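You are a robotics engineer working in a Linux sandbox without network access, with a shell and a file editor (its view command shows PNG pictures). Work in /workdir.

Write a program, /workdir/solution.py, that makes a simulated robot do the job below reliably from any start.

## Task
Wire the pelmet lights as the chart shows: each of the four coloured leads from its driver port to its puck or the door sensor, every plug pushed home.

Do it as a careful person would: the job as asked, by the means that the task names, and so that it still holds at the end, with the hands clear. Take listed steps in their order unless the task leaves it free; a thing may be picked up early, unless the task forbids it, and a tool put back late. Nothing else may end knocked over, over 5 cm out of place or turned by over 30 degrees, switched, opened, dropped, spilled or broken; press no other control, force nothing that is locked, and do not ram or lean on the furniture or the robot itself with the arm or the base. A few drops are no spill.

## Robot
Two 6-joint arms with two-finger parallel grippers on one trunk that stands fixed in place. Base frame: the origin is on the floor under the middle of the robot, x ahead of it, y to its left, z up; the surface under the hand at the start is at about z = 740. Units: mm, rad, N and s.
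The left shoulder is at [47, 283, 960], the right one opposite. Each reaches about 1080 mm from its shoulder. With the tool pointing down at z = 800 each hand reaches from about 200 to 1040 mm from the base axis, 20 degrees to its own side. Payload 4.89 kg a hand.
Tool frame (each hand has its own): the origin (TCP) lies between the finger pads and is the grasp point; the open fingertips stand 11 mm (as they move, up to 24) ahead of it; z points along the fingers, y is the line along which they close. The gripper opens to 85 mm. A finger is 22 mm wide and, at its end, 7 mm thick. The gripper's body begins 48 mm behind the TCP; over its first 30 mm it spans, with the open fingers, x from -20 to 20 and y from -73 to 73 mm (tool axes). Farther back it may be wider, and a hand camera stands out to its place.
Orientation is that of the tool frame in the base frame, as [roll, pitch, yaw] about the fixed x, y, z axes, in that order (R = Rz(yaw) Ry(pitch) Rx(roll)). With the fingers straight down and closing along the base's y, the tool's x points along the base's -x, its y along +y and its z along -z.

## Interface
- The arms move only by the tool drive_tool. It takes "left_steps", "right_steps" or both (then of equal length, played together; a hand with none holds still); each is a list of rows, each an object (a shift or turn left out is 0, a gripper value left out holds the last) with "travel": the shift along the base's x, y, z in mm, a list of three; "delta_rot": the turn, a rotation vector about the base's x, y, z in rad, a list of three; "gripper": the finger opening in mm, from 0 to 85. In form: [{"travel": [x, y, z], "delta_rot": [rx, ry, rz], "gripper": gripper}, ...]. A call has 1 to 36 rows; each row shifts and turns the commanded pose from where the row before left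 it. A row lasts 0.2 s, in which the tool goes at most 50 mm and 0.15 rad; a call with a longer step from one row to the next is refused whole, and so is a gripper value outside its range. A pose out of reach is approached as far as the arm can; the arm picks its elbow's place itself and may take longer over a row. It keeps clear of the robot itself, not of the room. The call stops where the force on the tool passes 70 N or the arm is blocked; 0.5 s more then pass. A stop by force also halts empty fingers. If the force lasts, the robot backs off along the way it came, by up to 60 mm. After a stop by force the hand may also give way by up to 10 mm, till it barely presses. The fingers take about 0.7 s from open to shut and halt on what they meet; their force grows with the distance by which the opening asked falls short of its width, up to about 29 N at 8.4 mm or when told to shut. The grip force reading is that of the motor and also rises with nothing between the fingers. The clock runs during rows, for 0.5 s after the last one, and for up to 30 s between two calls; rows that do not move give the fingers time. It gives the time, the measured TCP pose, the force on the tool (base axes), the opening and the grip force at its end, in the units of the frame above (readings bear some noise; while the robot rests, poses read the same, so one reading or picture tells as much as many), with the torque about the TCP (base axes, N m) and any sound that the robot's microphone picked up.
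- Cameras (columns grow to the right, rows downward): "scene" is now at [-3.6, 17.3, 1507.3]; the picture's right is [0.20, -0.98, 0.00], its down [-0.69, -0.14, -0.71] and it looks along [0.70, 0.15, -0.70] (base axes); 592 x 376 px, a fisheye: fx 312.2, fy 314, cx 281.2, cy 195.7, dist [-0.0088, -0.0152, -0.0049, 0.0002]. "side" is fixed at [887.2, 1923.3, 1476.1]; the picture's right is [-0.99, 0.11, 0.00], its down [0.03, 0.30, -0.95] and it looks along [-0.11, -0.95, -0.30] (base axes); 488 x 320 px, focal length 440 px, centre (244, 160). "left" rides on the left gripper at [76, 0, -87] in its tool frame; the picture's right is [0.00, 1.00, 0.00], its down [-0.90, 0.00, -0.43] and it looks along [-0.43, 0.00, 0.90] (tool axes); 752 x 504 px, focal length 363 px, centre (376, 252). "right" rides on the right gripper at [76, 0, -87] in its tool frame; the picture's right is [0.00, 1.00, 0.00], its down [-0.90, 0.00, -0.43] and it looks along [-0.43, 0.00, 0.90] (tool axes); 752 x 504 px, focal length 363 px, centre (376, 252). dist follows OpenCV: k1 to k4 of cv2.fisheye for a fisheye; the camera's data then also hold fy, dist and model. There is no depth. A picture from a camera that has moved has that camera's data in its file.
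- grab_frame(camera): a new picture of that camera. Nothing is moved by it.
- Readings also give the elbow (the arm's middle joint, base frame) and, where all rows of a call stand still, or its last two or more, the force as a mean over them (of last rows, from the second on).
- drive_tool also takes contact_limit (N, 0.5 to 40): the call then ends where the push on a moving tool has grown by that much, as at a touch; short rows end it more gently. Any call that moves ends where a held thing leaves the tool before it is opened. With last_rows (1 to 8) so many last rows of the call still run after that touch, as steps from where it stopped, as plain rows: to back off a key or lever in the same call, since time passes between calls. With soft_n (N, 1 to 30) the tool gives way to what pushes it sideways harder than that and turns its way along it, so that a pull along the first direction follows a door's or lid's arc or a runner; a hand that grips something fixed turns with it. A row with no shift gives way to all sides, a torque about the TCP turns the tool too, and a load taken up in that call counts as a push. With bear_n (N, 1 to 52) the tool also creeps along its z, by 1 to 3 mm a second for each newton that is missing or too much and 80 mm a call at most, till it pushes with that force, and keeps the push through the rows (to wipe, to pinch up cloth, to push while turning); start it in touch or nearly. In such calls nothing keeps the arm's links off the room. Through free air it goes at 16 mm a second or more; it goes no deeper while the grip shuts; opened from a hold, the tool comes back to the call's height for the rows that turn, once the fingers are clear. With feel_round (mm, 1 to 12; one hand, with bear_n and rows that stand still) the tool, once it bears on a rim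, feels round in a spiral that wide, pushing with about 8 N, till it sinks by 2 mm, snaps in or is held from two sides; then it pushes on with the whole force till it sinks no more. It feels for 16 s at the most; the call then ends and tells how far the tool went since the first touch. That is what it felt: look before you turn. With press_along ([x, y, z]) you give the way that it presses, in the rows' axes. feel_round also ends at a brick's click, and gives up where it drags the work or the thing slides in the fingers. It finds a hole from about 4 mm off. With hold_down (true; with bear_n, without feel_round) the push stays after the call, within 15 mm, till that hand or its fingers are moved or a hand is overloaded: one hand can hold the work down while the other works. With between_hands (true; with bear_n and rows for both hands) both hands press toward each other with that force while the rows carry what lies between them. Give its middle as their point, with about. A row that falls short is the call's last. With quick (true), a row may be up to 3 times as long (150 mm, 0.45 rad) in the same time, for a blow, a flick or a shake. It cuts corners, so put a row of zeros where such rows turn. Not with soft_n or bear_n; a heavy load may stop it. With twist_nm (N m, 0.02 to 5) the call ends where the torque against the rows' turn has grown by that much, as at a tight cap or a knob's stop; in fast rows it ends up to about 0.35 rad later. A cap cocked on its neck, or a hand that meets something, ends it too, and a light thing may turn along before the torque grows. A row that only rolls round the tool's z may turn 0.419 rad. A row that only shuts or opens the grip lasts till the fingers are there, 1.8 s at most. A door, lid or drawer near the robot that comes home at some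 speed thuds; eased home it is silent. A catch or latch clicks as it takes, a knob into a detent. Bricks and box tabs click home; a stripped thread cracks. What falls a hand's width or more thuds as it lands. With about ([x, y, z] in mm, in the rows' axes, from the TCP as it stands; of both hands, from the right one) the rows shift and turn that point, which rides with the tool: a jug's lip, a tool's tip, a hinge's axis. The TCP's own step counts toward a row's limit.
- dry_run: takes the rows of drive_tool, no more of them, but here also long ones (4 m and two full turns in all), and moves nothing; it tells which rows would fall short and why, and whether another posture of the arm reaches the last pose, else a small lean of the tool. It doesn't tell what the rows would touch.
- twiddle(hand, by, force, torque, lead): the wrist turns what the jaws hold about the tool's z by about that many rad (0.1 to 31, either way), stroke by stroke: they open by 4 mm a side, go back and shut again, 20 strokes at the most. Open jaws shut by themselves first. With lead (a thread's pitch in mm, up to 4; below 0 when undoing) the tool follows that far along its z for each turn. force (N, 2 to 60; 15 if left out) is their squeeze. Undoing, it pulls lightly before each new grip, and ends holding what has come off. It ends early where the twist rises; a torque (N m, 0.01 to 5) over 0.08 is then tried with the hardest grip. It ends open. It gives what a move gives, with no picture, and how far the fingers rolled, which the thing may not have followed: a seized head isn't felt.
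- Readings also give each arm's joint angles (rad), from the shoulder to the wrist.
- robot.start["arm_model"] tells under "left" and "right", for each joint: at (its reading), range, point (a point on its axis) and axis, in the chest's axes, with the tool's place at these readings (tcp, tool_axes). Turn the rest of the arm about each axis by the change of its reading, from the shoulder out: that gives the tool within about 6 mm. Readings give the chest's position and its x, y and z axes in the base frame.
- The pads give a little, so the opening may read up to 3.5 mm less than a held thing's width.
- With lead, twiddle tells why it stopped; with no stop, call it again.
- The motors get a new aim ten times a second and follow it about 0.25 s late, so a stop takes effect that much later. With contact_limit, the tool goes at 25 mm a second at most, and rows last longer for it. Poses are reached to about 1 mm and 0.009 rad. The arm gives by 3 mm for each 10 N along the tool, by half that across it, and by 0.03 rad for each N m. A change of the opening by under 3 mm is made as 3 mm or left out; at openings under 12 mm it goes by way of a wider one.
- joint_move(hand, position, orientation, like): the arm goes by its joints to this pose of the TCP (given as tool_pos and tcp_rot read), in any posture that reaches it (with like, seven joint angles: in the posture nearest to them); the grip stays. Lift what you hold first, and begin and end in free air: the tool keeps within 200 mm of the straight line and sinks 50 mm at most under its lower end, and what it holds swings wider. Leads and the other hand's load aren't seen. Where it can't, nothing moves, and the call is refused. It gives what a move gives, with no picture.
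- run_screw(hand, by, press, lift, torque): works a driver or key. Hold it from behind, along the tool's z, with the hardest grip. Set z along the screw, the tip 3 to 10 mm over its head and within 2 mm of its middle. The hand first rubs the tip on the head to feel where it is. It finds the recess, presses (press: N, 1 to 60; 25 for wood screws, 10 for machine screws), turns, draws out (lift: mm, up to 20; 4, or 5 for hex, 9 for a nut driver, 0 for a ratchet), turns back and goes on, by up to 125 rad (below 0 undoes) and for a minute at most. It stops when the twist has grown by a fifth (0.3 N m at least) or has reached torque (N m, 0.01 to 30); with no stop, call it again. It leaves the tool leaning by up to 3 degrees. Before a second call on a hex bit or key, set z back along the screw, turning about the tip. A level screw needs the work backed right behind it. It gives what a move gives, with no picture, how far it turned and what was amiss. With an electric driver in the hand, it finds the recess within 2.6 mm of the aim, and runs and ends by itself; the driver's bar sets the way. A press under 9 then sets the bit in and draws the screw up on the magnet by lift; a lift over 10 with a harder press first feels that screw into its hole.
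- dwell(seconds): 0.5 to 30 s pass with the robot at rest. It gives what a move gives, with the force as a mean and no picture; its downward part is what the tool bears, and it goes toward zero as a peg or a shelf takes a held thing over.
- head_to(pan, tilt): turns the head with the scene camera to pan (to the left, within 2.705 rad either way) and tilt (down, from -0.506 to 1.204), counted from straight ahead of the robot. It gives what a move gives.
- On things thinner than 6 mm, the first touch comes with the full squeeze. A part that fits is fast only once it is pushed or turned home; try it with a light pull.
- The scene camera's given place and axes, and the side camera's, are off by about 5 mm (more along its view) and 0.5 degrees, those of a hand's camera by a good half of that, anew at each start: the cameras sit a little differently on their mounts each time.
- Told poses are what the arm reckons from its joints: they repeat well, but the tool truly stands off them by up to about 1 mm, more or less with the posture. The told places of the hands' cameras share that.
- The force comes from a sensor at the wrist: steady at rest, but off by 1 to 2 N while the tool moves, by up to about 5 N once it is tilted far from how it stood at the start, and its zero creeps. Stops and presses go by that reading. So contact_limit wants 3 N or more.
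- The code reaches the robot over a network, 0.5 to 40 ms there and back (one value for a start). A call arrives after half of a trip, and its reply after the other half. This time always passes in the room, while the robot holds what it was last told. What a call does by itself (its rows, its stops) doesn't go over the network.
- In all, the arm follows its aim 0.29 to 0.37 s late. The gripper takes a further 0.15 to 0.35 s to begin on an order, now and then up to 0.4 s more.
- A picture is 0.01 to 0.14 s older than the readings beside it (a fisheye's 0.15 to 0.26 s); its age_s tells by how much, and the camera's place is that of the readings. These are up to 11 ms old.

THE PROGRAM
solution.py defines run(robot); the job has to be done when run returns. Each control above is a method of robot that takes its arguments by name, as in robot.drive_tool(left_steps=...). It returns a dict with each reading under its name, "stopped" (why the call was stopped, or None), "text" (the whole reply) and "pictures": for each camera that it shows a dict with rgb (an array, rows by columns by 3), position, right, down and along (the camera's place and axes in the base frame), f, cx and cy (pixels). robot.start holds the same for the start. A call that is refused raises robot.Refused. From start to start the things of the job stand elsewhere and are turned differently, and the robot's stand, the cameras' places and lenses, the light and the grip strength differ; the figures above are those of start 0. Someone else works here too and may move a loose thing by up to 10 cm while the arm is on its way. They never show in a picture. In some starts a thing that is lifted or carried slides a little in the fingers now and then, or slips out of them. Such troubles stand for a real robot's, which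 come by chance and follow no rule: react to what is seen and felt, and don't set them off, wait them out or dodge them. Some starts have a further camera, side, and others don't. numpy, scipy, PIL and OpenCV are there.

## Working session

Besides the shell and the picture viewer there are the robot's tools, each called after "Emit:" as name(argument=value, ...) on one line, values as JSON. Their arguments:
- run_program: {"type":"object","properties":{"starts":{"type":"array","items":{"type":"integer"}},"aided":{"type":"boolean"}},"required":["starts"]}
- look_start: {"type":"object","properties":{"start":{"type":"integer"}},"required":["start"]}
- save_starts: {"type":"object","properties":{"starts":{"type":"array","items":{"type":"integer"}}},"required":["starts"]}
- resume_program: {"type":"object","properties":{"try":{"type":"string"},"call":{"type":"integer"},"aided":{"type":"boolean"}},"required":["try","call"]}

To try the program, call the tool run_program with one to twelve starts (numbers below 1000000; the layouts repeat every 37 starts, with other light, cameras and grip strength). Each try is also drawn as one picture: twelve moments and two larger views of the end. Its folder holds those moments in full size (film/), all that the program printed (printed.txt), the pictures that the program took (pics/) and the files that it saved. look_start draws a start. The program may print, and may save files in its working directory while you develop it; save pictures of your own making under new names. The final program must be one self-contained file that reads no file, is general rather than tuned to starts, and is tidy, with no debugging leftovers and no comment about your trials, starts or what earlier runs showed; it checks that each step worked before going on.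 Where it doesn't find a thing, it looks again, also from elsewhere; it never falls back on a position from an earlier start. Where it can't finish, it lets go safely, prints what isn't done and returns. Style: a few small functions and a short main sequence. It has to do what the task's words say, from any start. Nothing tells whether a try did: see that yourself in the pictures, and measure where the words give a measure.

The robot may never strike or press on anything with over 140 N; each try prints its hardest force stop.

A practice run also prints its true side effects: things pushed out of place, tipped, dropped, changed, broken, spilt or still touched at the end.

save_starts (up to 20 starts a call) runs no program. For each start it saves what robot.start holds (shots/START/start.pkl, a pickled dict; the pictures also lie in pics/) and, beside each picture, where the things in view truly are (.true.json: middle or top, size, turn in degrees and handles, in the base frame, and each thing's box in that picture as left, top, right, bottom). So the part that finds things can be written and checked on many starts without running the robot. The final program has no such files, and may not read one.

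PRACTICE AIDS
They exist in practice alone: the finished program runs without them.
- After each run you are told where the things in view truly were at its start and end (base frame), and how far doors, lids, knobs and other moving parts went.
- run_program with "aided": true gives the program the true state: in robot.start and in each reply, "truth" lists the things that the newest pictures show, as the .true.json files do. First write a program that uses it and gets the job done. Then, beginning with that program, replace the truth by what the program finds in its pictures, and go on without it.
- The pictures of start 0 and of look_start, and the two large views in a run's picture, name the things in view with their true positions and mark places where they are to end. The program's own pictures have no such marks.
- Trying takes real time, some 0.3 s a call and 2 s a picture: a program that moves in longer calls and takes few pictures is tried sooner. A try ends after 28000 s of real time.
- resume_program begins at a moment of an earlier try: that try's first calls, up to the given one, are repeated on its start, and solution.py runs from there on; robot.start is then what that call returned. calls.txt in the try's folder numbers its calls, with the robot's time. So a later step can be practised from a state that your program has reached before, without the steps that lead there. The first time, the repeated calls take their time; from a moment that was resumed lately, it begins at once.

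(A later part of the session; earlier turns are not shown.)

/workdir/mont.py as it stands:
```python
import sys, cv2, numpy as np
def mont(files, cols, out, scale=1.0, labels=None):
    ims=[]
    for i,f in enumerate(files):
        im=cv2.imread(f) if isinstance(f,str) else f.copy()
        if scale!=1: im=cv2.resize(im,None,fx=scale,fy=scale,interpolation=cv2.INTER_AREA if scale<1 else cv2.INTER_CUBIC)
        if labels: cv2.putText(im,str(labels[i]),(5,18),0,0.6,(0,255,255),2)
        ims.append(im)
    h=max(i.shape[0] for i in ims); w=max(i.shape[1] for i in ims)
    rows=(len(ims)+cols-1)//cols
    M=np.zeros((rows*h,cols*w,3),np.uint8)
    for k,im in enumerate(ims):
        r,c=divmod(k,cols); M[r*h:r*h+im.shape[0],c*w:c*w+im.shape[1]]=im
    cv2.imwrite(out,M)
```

```bash
cd /workdir && ls && wc -l src/*.py solution.py && cat build.sh && cat src/p1.py src/p2.py
```

```text
__pycache__
brief.py
build.sh
calan.py
colan.py
explib.py
geo.py
hv.py
lib.py
mont.py
ortho.py
ov.py
pics
runs
shots
solution.py
src
start0
t1.py
t2.py
t3.py
t4.py
t5.py
t6.py
t7.py
t8.py
top.py
viz
   54 src/dbg.py
   17 src/exp1.py
   37 src/exp2.py
   24 src/exp3.py
   22 src/exp4.py
   30 src/exp5.py
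  223 src/p1.py
  126 src/p2.py
  124 src/p3.py
  187 src/p4.py
  249 src/p5.py
  963 solution.py
 2056 total
cat src/p1.py src/p2.py src/p3.py src/p4.py src/p5.py src/dbg.py > lib.py; cat lib.py ${1:+src/$1.py} > solution.py; python3 -m py_compile solution.py; date
"""Wires the pelmet lights: four coloured leads, each from its driver port to its puck or the door sensor.

A plug is gripped where it lies with the hand leaning over its cord. A quarter turn of the hand stands it
upright, and it is pushed into its socket from the front of the board. Units: mm, rad, N.
"""
import copy
import itertools

import cv2
import numpy as np
from scipy import ndimage
from scipy.optimize import least_squares
from scipy.spatial.transform import Rotation

UP = np.array([0.0, 0.0, 1.0])
TABLE = 740.0
REACH = 803.0

# The board's frame: x towards the chart, y to the left, z up from the table; the origin lies in front of the
# driver's middle, in line with the pucks' sockets.
SOCKETS = {
    "puck 1": (0, 280, 37), "puck 2": (0, 170, 37), "puck 3": (0, -170, 37), "door sensor": (0, -280, 37),
    "port 1": (29, 60, 47), "port 2": (29, 20, 47), "port 3": (29, -20, 47), "door port": (29, -60, 47),
}
# The board and what stands on it, as boxes: near, far, right, left, top.
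FITTINGS = [(-22, 107, -340, 340, 18), (2, 82, -370, 370, 15), (12, 67, -83, 83, 47)]
FITTINGS += [(near, far, y - half, y + half, 37) for y in (280, 170, -170, -280)
             for near, far, half in ((-14, 28, 16), (24, 93, 35))]

# The chart: each lead's left and right socket.
WIRING = {"black": ("port 3", "puck 3"), "green": ("puck 2", "port 2"),
          "blue": ("puck 1", "port 1"), "red": ("door port", "door sensor")}

# The hand camera's place in the tool's frame, and a line of sight that passes clear above the fingers.
CAMERA = np.array([76.0, 0.0, -87.0])
SIGHT = np.array([-0.25, 0.0, 0.968])
FINGER_ROW = 312


class Trouble(Exception):
    """A step did not work."""


def unit(vector):
    return vector / np.linalg.norm(vector, axis=-1, keepdims=True)


def level(azimuth):
    return np.array([np.cos(azimuth), np.sin(azimuth), 0.0])


def azimuth_of(vector):
    return np.arctan2(vector[1], vector[0]) % (2 * np.pi)


def tool_axes(heading, tilt):
    """The jaws close level; the camera's side faces `heading`, and the fingers point that way by `tilt`."""
    x = level(heading) * np.cos(tilt) + UP * np.sin(tilt)
    z = level(heading) * np.sin(tilt) - UP * np.cos(tilt)
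    return np.stack([x, np.cross(z, x), z], axis=1)


def raised(pose, height):
    return pose[0] + height * UP, pose[1], pose[2]


def hand_points(pose, opening):
    """Points on the outside of the hand and the wrist."""
    z = np.arange(23.5, -240, -4.0)
    beyond = np.interp(-z, (-24, -5, 13, 26, 45, 66, 85, 150, 170), (7.5, 10, 16, 32, 45, 57, 35, 35, 55))
    half = np.interp(-z, (-5, 26, 45, 66, 85, 150, 170), (11, 14, 20, 20, 38, 38, 60))
    local = [np.stack([x * half, side * (opening / 2 + y * beyond), z], axis=1)
             for x in (-1, 0, 1) for side in (-1, 1) for y in (0, 0.5, 1)]
    return pose[0] + np.vstack(local) @ tool_axes(*pose[1:]).T


class View:
    """A hand camera's picture. `mount` corrects the camera's told shift, turn and focal length."""

    def __init__(self, picture, mount, wood=None):
        self.picture, self.rgb = picture, picture["rgb"]
        self.tints = None if wood is None else tints(self.rgb, wood)
        self.free = np.zeros(self.rgb.shape[:2], np.float32)
        self.free[:FINGER_ROW] = 1
        told = np.stack([picture["right"], picture["down"], picture["along"]], axis=1)
        self.origin = picture["position"] + told @ mount[:3]
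        self.axes = told @ Rotation.from_rotvec(mount[3:6]).as_matrix()
        self.focal = picture["f"] * (1 + mount[6])
        self.centre = np.array([picture["cx"], picture["cy"]])

    def pixel(self, points):
        local = (points - self.origin) @ self.axes
        return self.centre + self.focal * local[..., :2] / np.maximum(local[..., 2:], 1.0)

    def at_height(self, point, z):
        """Where the line of sight through `point` has the height z."""
        return self.origin + (point - self.origin) * (z - self.origin[2]) / (point[..., 2:] - self.origin[2])

    def sample(self, image, points):
        """The values of `image` at a grid of points."""
        columns, rows = np.moveaxis(self.pixel(points).astype(np.float32), -1, 0)
        return cv2.remap(image, columns, rows, cv2.INTER_LINEAR)

    def hide(self, points):
        """Marks the outline of the points as hidden."""
        cv2.fillConvexPoly(self.free, cv2.convexHull(self.pixel(points).round().astype(np.int32)), 0)


def grid(middle, half_x, half_y, step):
    """A level grid of points round `middle`."""
    x, y = np.meshgrid(np.arange(-half_x, half_x + step / 2, step), np.arange(-half_y, half_y + step / 2, step),
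                       indexing="ij")
    return middle + np.stack([x, y, np.zeros_like(x)], axis=-1)


class Arm:
    """One arm with its camera. A pose is (position, heading, tilt), as in tool_axes."""

    def __init__(self, robot, name):
        self.robot, self.name = robot, name
        self.side = 1 if name == "left" else -1
        self.reading = robot.start
        self.mount, self.wood = np.zeros(7), None
        self.heard = ""
        self.shoulder = np.add(robot.start["chest position"], robot.start["arm_model"][name]["point"][0])

    def read(self, key):
        return np.array(self.reading[f"{self.name}_{key}"], float)

    @property
    def position(self):
        return self.read("tool_pos")

    @property
    def axes(self):
        return Rotation.from_euler("xyz", self.read("tcp_rot")).as_matrix()

    @property
    def pose(self):
        x, y, z = self.axes.T
        return self.position, np.arctan2(y[0], -y[1]) % (2 * np.pi), np.arctan2(x[2], -z[2])

    def stretch(self, pose):
        """How far the pose puts the forearm's end from the shoulder, and the bearing of the arm."""
        position, heading, tilt = pose
        fingers = tool_axes(heading, tilt)[:, 2]
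        wrist = position - 242 * fingers - self.shoulder
        bearing = np.arctan2(wrist[1], wrist[0]) + self.side * np.arcsin(134 / max(np.hypot(*wrist[:2]), 134))
        forearm_end = wrist - 100 * unit(np.cross(fingers, level(bearing + np.pi / 2)))
        return np.hypot(forearm_end @ level(bearing), forearm_end[2]), bearing

    def reaches(self, pose, spare=5):
        """Whether the pose leaves the elbow bent and the last joint short of its stops."""
        stretch, bearing = self.stretch(pose)
        return stretch < REACH - spare and abs(pose[1] - np.pi - bearing) < 2.5 and abs(pose[1] - np.pi) < 2.8

    def drawn_in(self, pose):
        """The pose, shifted towards the shoulder if it is too far out."""
        position, heading, tilt = pose
        for _ in range(3):
            stretch, bearing = self.stretch((position, heading, tilt))
            position = position - level(bearing) * max(stretch - REACH, 0.0)
        return position, heading, tilt

    def drive(self, rows, **options):
        """Plays rows; returns why they were stopped, if they were."""
        for first in range(0, len(rows), 36):
            self.reading = self.robot.drive_tool(**{f"{self.name}_steps": rows[first:first + 36]}, **options)
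            self.heard += f" {self.reading.get('heard') or ''}"
            if self.reading["stopped"]:
                return self.reading["stopped"]
        return None

    def rows(self, poses, step):
        """Rows that lead through the poses, in lines as straight as the arm's reach allows."""
        rows, start, position, axes = [], np.hstack(self.pose), self.position, self.axes
        for pose in poses:
            change = np.hstack(pose) - start
            count = int(max(np.linalg.norm(change[:3]) / step, np.linalg.norm(change[3:]) / 0.13)) + 1
            for now in start + np.outer(np.arange(1, count + 1) / count, change):
                travel = self.drawn_in((now[:3], *now[3:]))[0] - position
                turn = Rotation.from_matrix(tool_axes(*now[3:]) @ axes.T).as_rotvec()
                parts = int(max(np.linalg.norm(travel) / 49.5, np.linalg.norm(turn) / 0.148)) + 1
                rows += [{"travel": (travel / parts).tolist(), "delta_rot": (turn / parts).tolist()}] * parts
                position, axes = position + travel, tool_axes(*now[3:])
            start = start + change
        return rows

    def move(self, *poses, step=45.0, opening=None):
        """Goes through the poses in free air and comes to rest at the last."""
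        rows = self.rows(poses, step) + [{}]
        if opening is not None:
            rows[0] = {**rows[0], "gripper": float(opening)}
        if self.drive(rows) or np.linalg.norm(self.position - poses[-1][0]) > 12:
            raise Trouble(f"the {self.name} hand did not get where it was sent")

    def grip(self, opening):
        self.drive([{"gripper": float(opening)}])

    def look(self):
        return View(self.robot.grab_frame(camera=self.name)["pictures"][self.name], self.mount, self.wood)


def look_at(arm, target, distance, heading=np.pi, tilt=0.25, board=None):
    """Takes a picture of `target` from that distance, with the hand turned as nearly so as there is room."""
    changes = itertools.product(np.arange(-1.0, 1.01, 0.1), np.arange(-0.6, 0.61, 0.05))
    for turn, lean in sorted(changes, key=lambda change: np.hypot(change[0], 2 * change[1])):
        axes = tool_axes(heading + turn, tilt + lean)
        pose = (target - axes @ (CAMERA + SIGHT * distance), heading + turn, tilt + lean)
        if abs(pose[2]) < 0.9 and arm.reaches(pose) and (board is None or board.room(pose, 85) > 60):
            arm.move(pose, opening=85)
            return arm.look()
    raise Trouble(f"the {arm.name} hand cannot reach a place to look from")


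def park(arm):
    """Takes a hand up and to its own side, out of the other's way."""
    position, heading, tilt = arm.pose
    rest = np.array([500.0, 520.0 * arm.side, TABLE + 330])
    if np.linalg.norm(position - rest) > 20:
        above = np.array([position[0], position[1], max(position[2], TABLE + 260)])
        arm.move((above, heading, tilt), (rest, np.pi, 0.0), opening=85)


class Board:
    """The pelmet board, placed by (x, y, z, yaw), with the sockets that hold a plug and those where it is home."""

    def __init__(self, place):
        self.origin, self.yaw = np.array(place[:3], float), place[3]
        self.axes = Rotation.from_euler("z", self.yaw).as_matrix()
        self.filled, self.home = set(), set()

    def world(self, local):
        return self.origin + np.asarray(local, float) @ self.axes.T

    def local(self, world):
        return (world - self.origin) @ self.axes

    def socket(self, name):
        return self.world(SOCKETS[name])

    def clearance(self, points):
        """How far points lie above the table, the board with its fittings and plugs, and the chart."""
        u, v, z = np.moveaxis(self.local(points), -1, 0)
        ground = np.clip((u - 112) * 2.7, 0, 275)
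        plugs = [(x - 7, x + 7, y - 7, y + 7, top + 45) for x, y, top in map(SOCKETS.get, self.filled)]
        for near, far, right, left, top in FITTINGS + plugs:
            ground = np.maximum(ground, top * ((u > near - 2) & (u < far + 2) & (v > right - 2) & (v < left + 2)))
        return z - ground

    def room(self, pose, opening):
        return self.clearance(hand_points(pose, opening)).min()

    def empty(self, colour):
        return [name for name in WIRING[colour] if name not in self.filled]


def dark_spots(view, points, step):
    """The middles of the small dark spots on a light ground, on a level grid of points."""
    grey = view.sample(view.rgb.astype(np.float32).mean(axis=2), points)
    size = int(7.5 / step)
    radius = np.hypot(*np.mgrid[-size:size + 1, -size:size + 1]) * step
    ring = ((radius > 6) & (radius <= 7.5)).astype(np.uint8)
    smooth = cv2.GaussianBlur(grey, (0, 0), 1 / step)
    around = cv2.erode(smooth, ring)
    contrast = (around - smooth) / (around + 20)
    peaks = (contrast > 0.25) & (contrast == ndimage.maximum_filter(contrast, 2 * size))
    spots = []
    for i, j in np.argwhere(peaks[size:-size, size:-size]):
        window = np.s_[i:i + 2 * size + 1, j:j + 2 * size + 1]
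        weight = np.maximum(0.85 * around[i + size, j + size] - grey[window], 0) * (radius < 5.5)
        spots.append(np.tensordot(weight, points[window], 2) / weight.sum())
    return np.reshape(spots, (-1, 3))


def match_board(views):
    """The board whose pattern of sockets fits the dark spots in the views, or None."""
    area = grid(np.array([800.0, 0.0, TABLE + 43]), 260, 620, 1.0)
    seen = [(view, dark_spots(view, area, 1.0)) for view in views]
    layout = np.array(list(SOCKETS.values()), float)
    spots = np.array([np.vstack([view.at_height(found, TABLE + z) for view, found in seen]) for z in layout[:, 2]])
    if spots.shape[1] < 6:
        return None
    best, least = None, 8 * 12.0
    for yaw in np.arange(-0.5, 0.51, 0.02):
        turned = Board((0, 0, 0, yaw)).world(layout)
        votes = spots - turned[:, None]
        misses = np.linalg.norm(votes.reshape(-1, 1, 1, 3) - votes, axis=-1).min(axis=2)
        costs = np.minimum(misses, 12).sum(axis=1)
        k = costs.argmin()
        if costs[k] < least and (misses[k] < 12).sum() >= 6:
            best, least = Board((*votes.reshape(-1, 3)[k], yaw)), costs[k]
    return best


def find_board(arms):
    """Looks for the board, first from where the hands stand and then from other places."""
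    board = match_board([arm.look() for arm in arms])
    for x in (850, 720, 950):
        board = board or match_board([look_at(arm, np.array([x, 190.0 * arm.side, TABLE]), 420, tilt=-0.1)
                                      for arm in arms])
    if board is None:
        raise Trouble("the board was not found")
    return board


def sight_sockets(arm, board):
    """Views the sockets from several sides; returns (picture, socket, pixel) for each one seen."""
    sightings = []
    for y, turn, tilt in ((170, 0.0, 0.2), (200, 1.3, 0.5), (100, 1.0, -0.1), (40, 0.0, -0.5),
                          (100, -1.0, -0.1), (120, -1.3, 0.5)):
        view = look_at(arm, board.world((0, y * arm.side, 43)), 240, np.pi + board.yaw + turn * arm.side, tilt)
        for name in SOCKETS:
            socket = board.socket(name)
            if np.linalg.norm(socket - view.origin) < 380:
                spots = dark_spots(view, grid(socket, 20, 20, 0.33), 0.33)
                if len(spots) == 1:
                    sightings.append((view.picture, name, view.pixel(spots[0])))
    park(arm)
    return sightings


def calibrate(arms, board):
    """Finds the board's exact place together with how each hand's camera really sits."""
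    sightings = [sight_sockets(arm, board) for arm in arms]
    if min(map(len, sightings)) < 12:
        raise Trouble("too few sockets were seen")
    spread = np.tile([3, 3, 3, 0.006, 0.006, 0.006, 0.005], 2)

    def errors(guess):
        placed, mounts = Board(guess[:4]), (guess[4:] * spread).reshape(2, 7)
        return np.concatenate([View(picture, mount).pixel(placed.socket(name)) - pixel
                               for mount, seen in zip(mounts, sightings) for picture, name, pixel in seen]
                              + [guess[4:]])

    fit = least_squares(errors, np.r_[board.origin, board.yaw, np.zeros(14)], loss="soft_l1", x_scale="jac")
    if np.median(np.abs(fit.fun)) > 1.5:
        raise Trouble("the sockets seen do not fit the board")
    for arm, mount in zip(arms, (fit.x[4:] * spread).reshape(2, 7)):
        arm.mount = mount
    return Board(fit.x[:4])

def learn_wood(arm, board):
    """Notes the colour that the table has in this hand's camera."""
    view = look_at(arm, board.world((-70, 270 * arm.side, 0)), 370, np.pi + board.yaw)
    table = grid(board.world((-110, 270 * arm.side, 0)), 70, 200, 4)
    arm.wood = np.median(view.sample(view.rgb, table), axis=(0, 1))
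    park(arm)
```

```bash
cd /workdir && cat src/p3.py src/p4.py
```

```text
def ramp(value, width):
    return np.clip(0.5 + value / width, 0, 1)


def tints(rgb, wood):
    """For each lead, how much each pixel looks like it; colours are taken relative to the table's wood."""
    smooth = cv2.GaussianBlur(rgb.astype(np.float32), (0, 0), 0.7)
    r, g, b = np.moveaxis(np.log((smooth + 8) / (wood + 8)).astype(np.float32), -1, 0)
    maps = {"red": ramp(r - g - 0.42, 0.5),
            "green": ramp(g - r - 0.48, 0.5) * ramp(g - b + 0.25, 0.3),
            "blue": ramp(b - g - 0.55, 0.4) * ramp(g - r - 0.25, 0.3)}
    coloured = cv2.dilate(np.maximum.reduce(list(maps.values())), np.ones((3, 3)))
    dark = ramp(0.8 * np.minimum(b - r - 0.3, 0.2) - np.maximum(r, -1.15) - 0.75, 0.5)
    sheen = ramp(b - r - 0.36, 0.12) * ramp(-r - 0.3, 0.3) * cv2.morphologyEx(dark, cv2.MORPH_CLOSE, np.ones((11, 11)))
    return {**maps, "black": np.maximum(dark, sheen) * (1 - coloured)}


def plug_outline():
    """Points just inside (+1) and outside (-1) a plug's outline: (along, across, bulge, margin, sign)."""
    half = [(along, across, 0, 0, sign) for along in (-10, -5, 0, 5, 10)
            for across, sign in ((2, 1), (4.8, 1), (7.3, -1), (9, -1))]
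    half += [(13.5, across, bulge, -1.4 * sign, sign) for across, bulge in ((2, 5.6), (4, 4.4)) for sign in (1, -1)]
    half += [(along, across, 0, 0, sign) for along in (-17, -21) for across, sign in ((2, 1), (5.3, -1))]
    half += [(along, across, 0, 0, sign) for along in (-27, -33) for across, sign in ((0.3, 1), (4, -1))]
    half += [(13.5, 2, 6, margin, -1) for margin in (5, 9, 13)]
    return np.vstack([half, np.multiply(half, (1, -1, 1, 1, 1))]).T


OUTLINE = plug_outline()


def plug_match(view, colour, middles, axes):
    """How well plugs with these barrel middles and pin directions fit the view, from 0 to 1."""
    along, across, bulge, margin, sign = OUTLINE[..., None]
    sight = unit(middles - view.origin)
    sideways = unit(np.cross(axes, sight))
    forward = np.cross(sight, sideways)
    end_on = np.abs(np.sum(axes * sight, axis=1))[:, None, None]
    points = (middles[:, None] + along * axes[:, None] + across * sideways[:, None]
              + (bulge * end_on + margin) * forward[:, None])
    values = view.sample(view.free, points) * (view.sample(view.tints[colour], points) - 0.5)
    return values[:, sign[:, 0] > 0].mean(axis=1) - values[:, sign[:, 0] < 0].mean(axis=1)


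class Plug:
    """A plug: its barrel's middle, the way its pin points, and how well it fits the pictures."""

    def __init__(self, colour, middle, axis, match=0.0):
        self.colour, self.middle, self.axis, self.match = colour, middle, unit(axis), match

    def fitted(self, views, cost, ways=np.eye(3)):
        """The plug near this one that best fits the views, less its cost; found by an ever narrower random search."""
        random = np.random.default_rng(0)
        mean, spread = np.r_[self.middle, self.axis], np.kron(np.diag([3.0, 0.15]) ** 2, ways)
        for _ in range(14):
            middles, axes = np.hsplit(random.multivariate_normal(mean, spread, 300), 2)
            axes = unit(axes)
            matches = np.mean([plug_match(view, self.colour, middles, axes) for view in views], axis=0)
            best = np.hstack([middles, axes])[np.argsort(cost(middles, axes) - matches)[:40]]
            mean, spread = best.mean(axis=0), 0.3 * spread + 0.8 * np.cov(best.T)
        match = min(plug_match(view, self.colour, mean[None, :3], unit(mean[None, 3:]))[0] for view in views)
        return Plug(self.colour, mean[:3], mean[3:], match)


def slope_cost(middles, axes):
    return 0.1 * np.abs(axes[:, 2])


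def find_plugs(views, colour, area):
    """The plugs of one colour that all the views show over a level grid of points, the clearest first."""
    first = views[0]
    thick = cv2.GaussianBlur(first.sample(first.tints[colour] * first.free, area), (0, 0), 3.0)
    peaks = np.argwhere((thick > 0.58) & (thick == ndimage.maximum_filter(thick, 21)))
    heights, azimuths, slopes = (part.ravel() for part in np.meshgrid(
        TABLE + np.arange(6, 110, 4), np.arange(0, 2 * np.pi, 0.2), (0.0, -0.6, -1.5)))
    axes = unit(np.stack([np.cos(azimuths), np.sin(azimuths), slopes], axis=1))
    plugs = []
    for i, j in peaks:
        middles = first.at_height(area[i, j], heights[:, None])
        matches = sum(plug_match(view, colour, middles, axes) for view in views)
        starts = {np.argmax(matches), np.argmax(matches * (slopes == 0))}
        plug = max((Plug(colour, middles[k], axes[k]).fitted(views, slope_cost) for k in starts),
                   key=lambda plug: plug.match)
        if plug.match > 0.55:
            plugs.append(plug)
    return plugs


def distinct(plugs):
    """The plugs, the clearest first, without those that were found twice."""
    plugs = sorted(plugs, key=lambda plug: -plug.match)
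    return [plug for k, plug in enumerate(plugs)
            if all(other.colour != plug.colour or np.linalg.norm(plug.middle - other.middle) > 18 for other in plugs[:k])]


def lead_at(views, colour, points):
    """Whether all the views show that lead at each of a grid of points."""
    return np.min([view.sample(view.tints[colour] * view.free, points) for view in views], axis=0) > 0.35


def cord_stretches(views, board, colour, middle):
    """Straight stretches of a lead round `middle`, as (point, level direction)."""
    layers = [grid(np.r_[middle[:2], TABLE + z], 150, 150, 2.0) for z in np.arange(2, 150, 2.5)]
    points = np.vstack([layer[lead_at(views, colour, layer)] for layer in layers])
    points = points[board.clearance(points) > 0]
    stretches = []
    for point in points[np.unique((points // 8), axis=0, return_index=True)[1]]:
        near = points[np.linalg.norm(points - point, axis=1) < 13]
        if len(near) >= 12:
            spreads, ways = np.linalg.eigh(np.cov(near[:, :2].T))
            if spreads[1] > max(25, 4 * spreads[0]):
                stretches.append((near.mean(axis=0), np.r_[ways[:, 1], 0.0]))
    return stretches


def height_in_socket(view, board, colour, name):
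    """How far the plug in a socket stands above its seat, or None if none is seen there."""
    gaps = np.arange(-3.0, 12.0, 0.25)
    middles = board.socket(name) + np.outer(gaps + BARREL, UP)
    matches = plug_match(view, colour, middles, np.tile(-UP, (len(gaps), 1)))
    log('   seat', name, float(gaps[matches.argmax()]), float(matches.max()))
    return gaps[matches.argmax()] if matches.max() > 0.4 else None

LEAN = np.pi / 6
UPRIGHT = LEAN - np.pi / 2
HOLD = np.array([-1.0, 0.0, 24.25])
BARREL = 13.5
PIN = {"red": 14.0, "green": 9.0, "blue": 9.0, "black": 9.0}
GRASP_OPENING, PINCH_OPENING = 22, 18
LANE, SPAN = -125.0, 228.0
PECKS = [(0, 0), (2, 0), (-2, 0), (4, 0), (-4, 0), (1, 1.8), (-1, -1.8), (1, -1.8), (-1, 1.8), (6, 0), (-6, 0)]


def grasp_pose(plug, lean=LEAN):
    heading, tilt = azimuth_of(plug.axis), lean + np.arcsin(plug.axis[2])
    return plug.middle - tool_axes(heading, tilt) @ HOLD, heading, tilt


def upright_pose(board, local, turn=0.0):
    """The pose in which the held plug stands upright with its barrel's end at this place on the board."""
    heading = np.pi + board.yaw + turn
    return board.world(local) + BARREL * UP - tool_axes(heading, UPRIGHT) @ HOLD, heading, UPRIGHT


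def lying(board, colour, u, v, way):
    """A plug that lies on the table along the board and points to the left (way 1) or to the right (-1)."""
    return Plug(colour, np.r_[board.world((u, v, 0))[:2], TABLE + 6], way * board.axes[:, 1])


def trailing(board, colour, anchor, u, way):
    """The free plug of a lead that arches out of the socket `anchor`, as it comes to rest by itself."""
    x, y, _ = SOCKETS[anchor]
    v = y + way * np.sqrt(SPAN ** 2 - (u - x) ** 2)
    heading = board.yaw + np.arctan2(v - y, u - x) + way * 0.45
    return Plug(colour, lying(board, colour, u, v, way).middle, level(heading))


def press(arm, depth):
    """Sends the hand slowly down; its springiness turns what is blocked into about 1.5 N a millimetre."""
    count = int(abs(depth) / 2) + 1
    if arm.drive([{"travel": [0.0, 0.0, -depth / count]}] * count):
        raise Trouble(f"the {arm.name} hand was stopped while it pressed")


def take(arm, pose, opening, widths):
    """Comes down on the pose and grips something with a width in the given range."""
    arm.move(arm.drawn_in(raised(pose, max(TABLE + 230 - pose[0][2], 60))), opening=opening)
    arm.move(arm.drawn_in(raised(pose, 60)), raised(pose, 12))
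    arm.move(pose, step=6)
    snap(arm, 'down')
    if arm.position[2] > pose[0][2] + 3.0:
        raise Trouble("the fingers came down on something")
    arm.grip(0)
    log('  grip', float(arm.read('opening')), arm.position - pose[0], arm.read('ft_force'))
    if not widths[0] < arm.read("opening") < widths[1]:
        raise Trouble("the grip missed")


def set_down(arm, pose, opening):
    arm.move(arm.drawn_in(raised(pose, 50)), step=25)
    arm.move(raised(pose, 2), step=15)
    arm.grip(opening)
    arm.move(arm.drawn_in(raised(pose, 120)), step=25)


def slide_in_fingers(arm, colour):
    """How far the held plug stands out beyond its usual place in the fingers."""
    view = arm.look()
    keep('held', [view], arm, colour)
    view.free[:] = 1
    for side in (-1, 1):
        finger = np.array(list(itertools.product((-11.5, 11.5), (6 * side, 14.5 * side), (-40, 24.5))))
        view.hide(arm.position + finger @ arm.axes.T)
    slides = np.arange(-10, 10, 0.25)
    middles = arm.position + arm.axes @ HOLD - np.outer(slides, UP)
    matches = plug_match(view, colour, middles, np.tile(-UP, (len(slides), 1)))
    log('  slide', float(slides[matches.argmax()]), float(matches.max()), float(arm.read('opening')))
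    if matches.max() < 0.25 or arm.read("opening") < 9:
        raise Trouble("the plug no longer sits well in the fingers")
    return slides[matches.argmax()]


def bear(arm, zero, force):
    """Presses down, or eases off, till the hand bears that force or a plug clicks."""
    for _ in range(3):
        missing = force - (arm.read("ft_force")[2] - zero)
        if abs(missing) < 2 or (missing > 0 and "snap" in arm.heard):
            return
        press(arm, missing / 1.6)
        log('    bear', force, float(arm.position[2]), arm.read('ft_force')[2] - zero, arm.heard)


def push_home(arm, board, name, zero, forces):
    """Pushes the gripped plug, and rocks it about its pin in case it leans, till it clicks."""
    for force in forces:
        bear(arm, zero, force)
        for turn in (-0.06, -0.06, 0.18, 0.06, -0.12):
            if "snap" not in arm.heard:
                count = round(abs(turn) / 0.03)
                arm.drive([{"delta_rot": (board.axes[:, 1] * turn / count).tolist()}] * count,
                          about=(board.socket(name) - arm.position).tolist())
                log('    rock', turn, float(arm.position[2]), arm.read('ft_force')[2] - zero, arm.heard)
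    bear(arm, zero, 0)


def peck(arm, pose, depth):
    """Presses down from the pose; returns the force that was read in free air."""
    arm.move(pose, step=10)
    arm.heard, zero = "", arm.read("ft_force")[2]
    press(arm, depth)
    return zero


def enter_socket(arm, board, colour, name):
    """Feels the socket's top with the held plug, then tries spots till the pin sinks below that, and pushes."""
    above = np.add(SOCKETS[name], (0, 0, PIN[colour] + 3))
    arm.move(upright_pose(board, above + 12 * UP), step=20)
    above += slide_in_fingers(arm, colour) * UP
    zero = peck(arm, upright_pose(board, above + (0, 7, 1)), 9)
    top = arm.position[2]
    log('  top', float(top - upright_pose(board, above)[0][2] + 3), arm.read('ft_force')[2] - zero)
    press(arm, -9)
    above += (top + 3.5 - upright_pose(board, above)[0][2]) * UP
    for u, v in PECKS:
        zero = peck(arm, upright_pose(board, above + (u, v, 0)), 10)
        log('  peck', u, v, float(arm.position[2] - top), arm.read('ft_force'))
        if arm.position[2] < top - 1.9:
            push_home(arm, board, name, zero, [18])
            return
        press(arm, -10)
    snap(arm, 'nohole')
    raise Trouble(f"the {colour} plug did not find the hole of {name}")


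def push_by_collar(arm, board, name):
    """Grips a plug that stands in its socket by the collar, behind its barrel, where it can be pushed harder."""
    arm.move(upright_pose(board, np.add(SOCKETS[name], (6, 0, 27))), step=10)
    arm.heard, zero = "", arm.read("ft_force")[2]
    arm.grip(0)
    log('  collar', float(arm.read('opening')))
    if arm.read("opening") > 2:
        push_home(arm, board, name, zero, [24, 34, 46])


def stand_back(board, name, aside=0.0):
    """A pose in front of a socket from which the hand's camera sees the plug in it."""
    return upright_pose(board, np.add(SOCKETS[name], (-110, aside, 55)))


def release(arm, board, name):
    """Lets go of the plug in a socket, notes whether it has clicked, and backs away."""
    if "snap" in arm.heard:
        board.home.add(name)
    arm.grip(GRASP_OPENING)
    position, heading, tilt = arm.pose
    arm.move((position + board.axes @ (-40, 0, 15), heading, tilt), step=15)


def make_sure(arm, board, colour, name):
    """Looks whether a socket holds its plug, and pushes that on if it has not clicked or stands proud."""
    board.filled.discard(name)
    for aside in (0, 30, -30):
        arm.move(stand_back(board, name, aside), opening=GRASP_OPENING)
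        view = arm.look()
        keep('seat', [view], arm, (colour, name))
        gap = height_in_socket(view, board, colour, name)
        if gap is not None:
            board.filled.add(name)
            if name in board.home and gap < 3.3:
                return
            push_by_collar(arm, board, name)
            release(arm, board, name)
    board.home &= board.filled


def plug_in(arm, board, job):
    """Picks the job's plug up and pushes it home. If that fails, the plug is laid down again."""
    front = upright_pose(board, (-70, SOCKETS[job.socket][1], 85))
    grasp = job.grasp(arm, 0)
    take(arm, grasp, GRASP_OPENING, (9, 14.5))
    arm.move(*map(arm.drawn_in, [raised(grasp, 45)] + job.path()), front, step=20)
    try:
        enter_socket(arm, board, job.plug.colour, job.socket)
    except Trouble:
        if arm.read("opening") > 9:
            arm.move(raised(arm.pose, 20), front, step=20)
            set_down(arm, arm.drawn_in(job.resting_pose() or grasp), GRASP_OPENING)
        raise
    release(arm, board, job.socket)
    make_sure(arm, board, job.plug.colour, job.socket)
```

```bash
cd /workdir && cat src/p5.py src/dbg.py brief.py top.py
```

```text
def is_loose(board, plug):
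    """Whether this is neither a plug that stands in a socket nor the black door sensor."""
    u, v, _ = board.local(plug.middle)
    sensor = plug.colour == "black" and 22 < u < 82 and abs(v + 280) < 22
    return not sensor and board.clearance(plug.middle) > -14 and all(
        np.linalg.norm(plug.middle - board.socket(name) - BARREL * UP) > 12 for name in board.filled)


def settled(plug):
    """The plug, put to rest on the table if it lies so within what the cameras can tell."""
    slope = plug.axis[2] if plug.axis[2] < -0.1 else 0.0
    height = TABLE + 6 - BARREL * slope
    if plug.middle[2] < height + 3.5 and -0.4 < plug.axis[2] < 0.17:
        return Plug(plug.colour, np.r_[plug.middle[:2], height], np.r_[plug.axis[:2], slope], plug.match)
    return plug


def survey(arms, board, u, turn):
    """Each hand views its half of the table twice; returns the pairs of views and the loose plugs in them."""
    pairs, plugs = [], []
    for arm in arms:
        middle = board.world((u, 250 * arm.side, 6))
        heading = np.pi + board.yaw + turn * arm.side
        pairs.append([look_at(arm, middle, 380, heading, tilt, board) for tilt in (0.25, -0.15)])
        keep('survey', pairs[-1], arm)
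        park(arm)
        for colour in filter(board.empty, WIRING):
            plugs += find_plugs(pairs[-1], colour, grid(middle, 190, 350, 1.0))
    return pairs, [settled(plug) for plug in distinct(plugs) if is_loose(board, plug)]


def close_views(arm, board, target):
    return [look_at(arm, target, 320, np.pi + board.yaw + turn * arm.side, tilt, board)
            for turn, tilt in ((0.0, -0.4), (0.9, -0.3), (0.0, 0.2))][::-1]


def crowding(views, board, colour, pose, opening):
    """How much of the other loose leads lies where the fingertips would close."""
    x, y, z = np.mgrid[-13:14:2, -opening / 2 - 10:opening / 2 + 11:2, -10:27:2].reshape(3, 14, -1)
    points = pose[0] + np.stack([x, y, z], axis=-1) @ tool_axes(*pose[1:]).T
    return sum(np.sum(lead_at(views, other, points) & (points[..., 2] > TABLE))
               for other in WIRING if other != colour and board.empty(other))


def lies_on_top(pairs, plugs):
    """Whether a picture shows the cord between these plugs unbroken, with no other lead across it."""
    for view, _ in pairs:
        _, parts = cv2.connectedComponents((view.tints[plugs[0].colour] > 0.45).astype(np.uint8))
        ends = view.sample(parts.astype(np.float32), np.array([[plug.middle for plug in plugs]]))
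        if len(plugs) == 2 and 0 < ends.min() == ends.max():
            return True
    return False


class Job:
    """A loose plug and its socket. Of a loose lead, a plug that points to the left gets the left socket."""

    def __init__(self, board, plug):
        self.board, self.plug, empty = board, plug, board.empty(plug.colour)
        self.first = len(empty) == 2
        self.socket = empty[int(self.first and plug.axis @ board.axes[:, 1] < 0)]
        self.way = 1 if self.socket == WIRING[plug.colour][0] else -1

    def path(self):
        """Poses that peel a loose lead off the table and lay it out again beside the socket."""
        start, end = self.board.local(self.plug.middle)[1], SOCKETS[self.socket][1]
        stations = (start, 150, 180), (start, 200, 280), (end, 215, 280), (end, 70, 180), (end, -10, 95)
        return [upright_pose(self.board, (LANE, v - self.way * back, z), -self.way * np.pi / 2)
                for v, back, z in stations if self.first]

    def grasp(self, arm, spare=5):
        """The pose in which this hand takes the plug, leaning less at the end of its reach; None if it cannot."""
        if arm.reaches(upright_pose(self.board, SOCKETS[self.socket])) and all(
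                arm.reaches(pose, -30) for pose in self.path()):
            for less in (0.0, 0.05, 0.1, 0.15):
                pose = grasp_pose(self.plug, LEAN - less)
                if arm.reaches(pose, spare) and self.board.room(pose, GRASP_OPENING) > 0:
                    return pose
        return None

    def hand(self, arms, spare=5):
        """The hand that can most easily pick up the plug and take it to the socket, if there is one."""
        ends = grasp_pose(self.plug), upright_pose(self.board, SOCKETS[self.socket])
        return min((arm for arm in arms if self.grasp(arm, spare)), default=None,
                   key=lambda arm: max(arm.stretch(pose)[0] for pose in ends))

    def awkwardness(self, arms, pairs, opening=GRASP_OPENING, spare=5):
        """0 if the plug can be picked up at once; more if it is crowded by other leads or hard to reach."""
        arm, usual = self.hand(arms, spare), grasp_pose(self.plug)
        crowd = max(crowding(pair, self.board, self.plug.colour, usual, opening) for pair in pairs)
        return min(crowd, 200) + (80 * (usual[2] - self.grasp(arm, spare)[2]) if arm else 300)

    def sequel(self):
        """The job that is expected to follow when this is a lead's first plug."""
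        board = copy.deepcopy(self.board)
        board.filled.add(self.socket)
        return Job(board, trailing(board, self.plug.colour, self.socket, LANE + 30, -self.way))

    def resting_pose(self):
        """Where the plug of a loose lead is laid down if it does not go in."""
        v = SOCKETS[self.socket][1] + 50 * self.way
        return grasp_pose(lying(self.board, self.plug.colour, LANE, v, self.way)) if self.first else None

    def spots(self):
        """Places to which the plug could be moved."""
        colour, lanes = self.plug.colour, np.arange(-160, -69, 10)
        if not self.first:
            return [trailing(self.board, colour, WIRING[colour][self.way > 0], u, self.way) for u in lanes]
        places = np.clip(self.board.local(self.plug.middle)[1] + self.way * np.arange(20, 200, 30), -500, 500)
        return [lying(self.board, colour, u, v, self.way) for u in lanes[::2] for v in places]


def best_pinch(arm, board, views, plug):
    """A pose from which the fingers can pinch the lead from above, as near to the plug as they find room."""
    best, least = None, np.inf
    for point, way in [(plug.middle, plug.axis)] + cord_stretches(views, board, plug.colour, plug.middle):
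        pose = np.r_[point[:2], max(point[2] + 14.5, TABLE + 24.5)], np.pi / 2 + (azimuth_of(way) - np.pi / 2) % np.pi, 0.0
        cost = np.linalg.norm(point - plug.middle)
        cost += 40 * (10 < cost < 38)
        if cost < least and arm.reaches(pose) and board.room(pose, PINCH_OPENING) > 0:
            cost += 5 * crowding(views, board, plug.colour, pose, PINCH_OPENING)
            if cost < least:
                best, least = pose, cost
    if best is None:
        raise Trouble(f"there is no room to pinch the {plug.colour} lead")
    log('  pinch', board.local(best[0]), float(np.degrees(best[1])), float(least))
    return best


def carried(pinch, plug, spot):
    """Where the pinching hand has to go to take the plug to the spot."""
    turn = (azimuth_of(spot.axis) - azimuth_of(plug.axis) + np.pi) % (2 * np.pi) - np.pi
    position = spot.middle + Rotation.from_euler("z", turn).apply(pinch[0] - plug.middle)
    return np.r_[position[:2], max(position[2], TABLE + 24.5)], pinch[1] + turn, 0.0


def lay_clear(arm, arms, job, views, pairs):
    """Moves a plug that cannot be picked up where it lies to a place where it can."""
    board, plug = job.board, job.plug
    position, heading, _ = best_pinch(arm, board, views, plug)
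    plans = []
    for spot in job.spots():
        shift = np.linalg.norm(spot.middle - plug.middle)
        cost = 0.1 * shift + 3 * max(25 - shift, 0) + 0.2 * abs(board.local(spot.middle)[0] - LANE)
        cost += Job(board, spot).awkwardness(arms, pairs, 50, 20)
        for half_turns in (0, -1, 1):
            pinch = position, heading + half_turns * np.pi, 0.0
            goal = carried(pinch, plug, spot)
            if arm.reaches(pinch) and arm.reaches(goal):
                plans.append((cost + abs(pinch[1] + goal[1] - 2 * np.pi), pinch, goal, spot))
    if not plans:
        raise Trouble(f"the {arm.name} hand cannot take the {plug.colour} plug to a clear place")
    cost, pinch, goal, spot = min(plans, key=lambda plan: plan[0])
    log('  lay', spot, float(cost))
    take(arm, pinch, PINCH_OPENING, (1, 14.5))
    arm.move(arm.drawn_in(raised(pinch, 50)), step=20)
    set_down(arm, goal, GRASP_OPENING)


def work_on(arms, job, pairs, tries):
    """Looks closely at the job's plug; plugs it in, or first lays it where it can be picked up."""
    board, above = job.board, (job.plug.middle + 20 * UP, np.pi, 0.0)
    arm = job.hand(arms) or min(arms, key=lambda arm: arm.stretch(above)[0])
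    views = close_views(arm, board, job.plug.middle)
    keep('close', views, arm, job.plug)
    job = Job(board, settled(job.plug.fitted(views, slope_cost)))
    awkwardness = job.awkwardness([arm], [views], spare=0)
    log(' close', arm.name, job.plug, 'awk', int(awkwardness), 'room', float(board.room(grasp_pose(job.plug), GRASP_OPENING)), [a.stretch(grasp_pose(job.plug))[0] for a in arms])
    if job.plug.match < 0.45:
        raise Trouble(f"the {job.plug.colour} plug is no longer where it was seen")
    if awkwardness < (5, 30, 250)[tries % 3]:
        plug_in(arm, board, job)
    else:
        lay_clear(arm, arms, job, views, pairs)


def next_job(arms, board, tries):
    """Views the table, from elsewhere too if need be, and picks a plug: first that of a half-wired lead."""
    begun = [colour for colour in WIRING if len(board.empty(colour)) == 1]
    for u, turn in ((-60, 0.0), (60, 0.0), (-110, 0.6)):
        pairs, plugs = survey(arms, board, u, turn)
        log('T%d' % arms[1].reading['time'], plugs)
        if any(plug.colour in begun or not begun for plug in plugs):
            break

    def cost(job):
        colour = job.plug.colour
        cost = 400 * (tries[colour] // 3) + job.awkwardness(arms, pairs)
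        if job.first:
            cost += 1000 + 0.15 * job.sequel().awkwardness(arms, pairs, 70) + 300 * (job.sequel().hand(arms, 25) is None)
            cost += 40 * (not lies_on_top(pairs, [plug for plug in plugs if plug.colour == colour]))
            log('    opt', job.plug, job.socket, job.awkwardness(arms, pairs), job.sequel().awkwardness(arms, pairs, 70), lies_on_top(pairs, [plug for plug in plugs if plug.colour == colour]))
        return cost

    if not plugs:
        raise Trouble("no loose plug was found")
    return min((Job(board, plug) for plug in plugs), key=cost), pairs


def let_go(arms):
    for arm in arms:
        if arm.read("opening") < GRASP_OPENING - 3:
            arm.grip(GRASP_OPENING)
        park(arm)


def inspect(arms, board):
    """Looks at every socket once more, each hand on its own side."""
    for arm in arms:
        names = sorted((name for name in SOCKETS if SOCKETS[name][1] * arm.side > 0), key=lambda name: -abs(SOCKETS[name][1]))
        arm.move(raised(stand_back(board, names[0]), 120))
        for name in names:
            make_sure(arm, board, next(colour for colour in WIRING if name in WIRING[colour]), name)
        park(arm)


def wire(arms, board):
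    """Works on one plug after the other, looking at the table anew each time."""
    tries = dict.fromkeys(WIRING, 0)
    for _ in range(18):
        filled = len(board.filled)
        try:
            if filled == len(SOCKETS):
                inspect(arms, board)
                if len(board.filled) == filled:
                    return
            job, pairs = next_job(arms, board, tries)
            log('JOB', job.plug.colour, job.socket, 'first' if job.first else 'second')
            tries[job.plug.colour] += 1
            work_on(arms, job, pairs, tries[job.plug.colour] - 1)
            if len(board.filled) > filled:
                tries[job.plug.colour] = 0
        except Trouble as trouble:
            print("Setback:", trouble)
        let_go(arms)


def run(robot):
    arms = [Arm(robot, "left"), Arm(robot, "right")]
    board = find_board(arms)
    let_go(arms)
    board = calibrate(arms, board)
    DBG.update(arms=arms, board=board)
    for arm in arms:
        learn_wood(arm, board)
    wire(arms, board)
    summary(arms, board)

import pickle, time, sys, os
np.set_printoptions(precision=1,suppress=True,linewidth=200)
DBG={'n':0,'board':None,'robot':None}
def fmt(x):
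    if isinstance(x,Plug):
        l=DBG['board'].local(x.middle) if x.middle[2]>500 else x.middle
        return '%s(%.1f,%.1f,%.1f az%.0f p%.0f m%.2f)'%(x.colour,*l,np.degrees(azimuth_of(x.axis)),np.degrees(np.arcsin(x.axis[2])),x.match)
    if isinstance(x,list): return '['+' '.join(map(fmt,x))+']'
    if isinstance(x,float): return '%.2f'%x
    return str(x).strip()
LOG=open('log.txt','w',buffering=1) if os.getcwd()!='/workdir' else sys.stdout
import builtins
def log(*a): builtins.print(*map(fmt,a),file=LOG)
def print(*a): log(*a); builtins.print(*[str(x)[:150] for x in a][:4])
def summary(arms,board):
    print('filled',len(board.filled),'missing',set(SOCKETS)-board.home)
    for a in arms:
        v=look_at(a,board.world((10,150*a.side,70)),380,np.pi,-0.6); keep('final',[v],a); park(a)
def snap(arm,tag,cams=None):
    DBG['n']+=1
    for c in cams or (arm.name,):
        cv2.imwrite('s%03d_%s_%s.jpg'%(DBG['n'],tag,c),arm.robot.grab_frame(camera=c)['pictures'][c]['rgb'][...,::-1])
def truth(reply):
    b=DBG['board']; return [(t['name'].split()[0],b.local(np.array(t['centre'])).round(0),t.get('yaw'),t.get('tilt')) for t in reply.get('truth') or [] if t['name'].endswith('plug')]
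def tlog(robot,tag,colours,cams=('scene',)):
    for c in cams:
        r=robot.grab_frame(camera=c); DBG['n']+=1
        cv2.imwrite('s%03d_%s_%s.jpg'%(DBG['n'],tag,c),r['pictures'][c]['rgb'][...,::-1])
        log('   true',tag,*['%s%s y%s t%s'%t for t in truth(r) if t[0] in colours])
def _look(self):
    r=self.robot.grab_frame(camera=self.name); DBG['truth']=r.get('truth')
    return View(r['pictures'][self.name],self.mount,self.wood)
Arm.look=_look
def keep(tag,views,arm,extra=None):
    DBG['n']+=1
    pickle.dump({'truth':DBG.get('truth'),'pics':[v.picture for v in views],'mounts':[a.mount for a in DBG['arms']],'woods':[a.wood for a in DBG['arms']],'arm':arm.name,'position':arm.position,'axes':arm.axes,'board':np.r_[DBG['board'].origin,DBG['board'].yaw],'filled':set(DBG['board'].filled),'extra':extra.__dict__ if hasattr(extra,'__dict__') else extra},open('k%03d_%s.pkl'%(DBG['n'],tag),'wb'))
    for i,v in enumerate(views): cv2.imwrite('s%03d_%s_%d.jpg'%(DBG['n'],tag,i),v.rgb[...,::-1])
_move=Arm.move
def _dmove(self,*poses,**k):
    p0=self.pose
    try: return _move(self,*poses,**k)
    except Trouble:
        print('MOVE FAILED',self.name,'from',np.hstack(p0),'via',[np.hstack(p) for p in poses],[self.reaches(p) for p in poses],'at',np.hstack(self.pose),self.read('joint angles'),self.read('ft_force'),self.reading['stopped'],[l for l in self.reading['text'].split('\n') if l.split(':')[0] not in self.reading]); raise
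Arm.move=_dmove
def resume(robot,run,k=0):
    import glob
    d=pickle.load(open(sorted(glob.glob('/workdir/runs/%s/k*.pkl'%run))[k],'rb'))
    s0=pickle.load(open('/workdir/shots/0/start.pkl','rb'))
    for key in('arm_model','chest position'): robot.start.setdefault(key,s0[key])
    arms=[Arm(robot,'left'),Arm(robot,'right')]; DBG['arms']=arms
    for a,m,w in zip(arms,d['mounts'],d['woods']): a.mount,a.wood=m,w
    DBG['board']=Board(d['board']); DBG['board'].filled=set(d['filled']); DBG['board'].home=set(d['filled'])
    return arms,DBG['board']
import sys,re,glob
for d in sorted(glob.glob('runs/%s_*'%sys.argv[1])):
    print('==',d[5:]); line=''
    for l in open(d+'/log.txt'):
        l=l.strip(); w=l.split()
        if not w: continue
        if w[0]=='JOB': print(line); line=l[4:].replace('first','1st').replace('second','2nd')+':'
        elif w[0]=='close': line+=' '+w[1][0]+re.search(r'\(.*\)',l).group()+' awk'+re.search(r'awk (\d+)',l).group(1)
        elif w[0]=='slide': line+=' s%s/%s'%(w[1],w[2])
        elif w[0]=='peck': line+=' p(%s,%s)%.1f'%(w[1],w[2],float(w[3]))
        elif w[0]=='top': line+=' t%.1f'%float(w[1])
        elif w[0]=='rock': line+=' r'+('!' if 'snap' in l else '')
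        elif w[0]=='bear': line+=(' b%s'%w[1]+('!' if 'snap' in l else '')) if w[1]!='0' else ''
        elif w[0]=='collar': line+=' COLLAR'+w[1][:3]
        elif w[0]=='seat': line+=' =%s/%s'%(w[-2],w[-1])
        elif w[0]=='lay': line+=' LAY'+re.search(r'\(.*? az\d+',l).group()+')'
        elif w[0]=='grip': line+=' g'+w[1][:4]
        elif w[0] in('opt','pinch','true') or re.match(r'T\d',w[0]): pass
        else: line+=' <'+l[:200]+'>'
    print(line)
from lib import *
import glob,sys
from mont import mont
def top(pkl,k=0,half=(130,330),mid=None,step=1.0):
    d=pickle.load(open(pkl,'rb')); b=Board(d['board']); i=int(d['arm']=='right')
    v=View(d['pics'][k],d['mounts'][i]); side=1-2*i
    g=grid(b.world(mid or (-80,230*side,3)),*half,step)
    return v.sample(v.rgb,g)[::-1,::-1,::-1].copy()
def both(run,n):
    fs=sorted(glob.glob(f'runs/{run}/k*_survey.pkl'))
    l,r=top(fs[2*n],mid=(-75,280,3),half=(125,280)),top(fs[2*n+1],mid=(-75,-280,3),half=(125,280))
    return np.hstack([l,r])
if __name__=='__main__':
    ims=[];lab=[]
    for a in sys.argv[1:]:
        run,ns=a.split(':')
        for n in ns.split(','): ims.append(both(run,int(n))); lab.append(run+' '+n)
    mont(ims,1 if len(ims)<7 else 2,'viz/a.png',1.0 if len(ims)<7 else 0.75,lab)
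```

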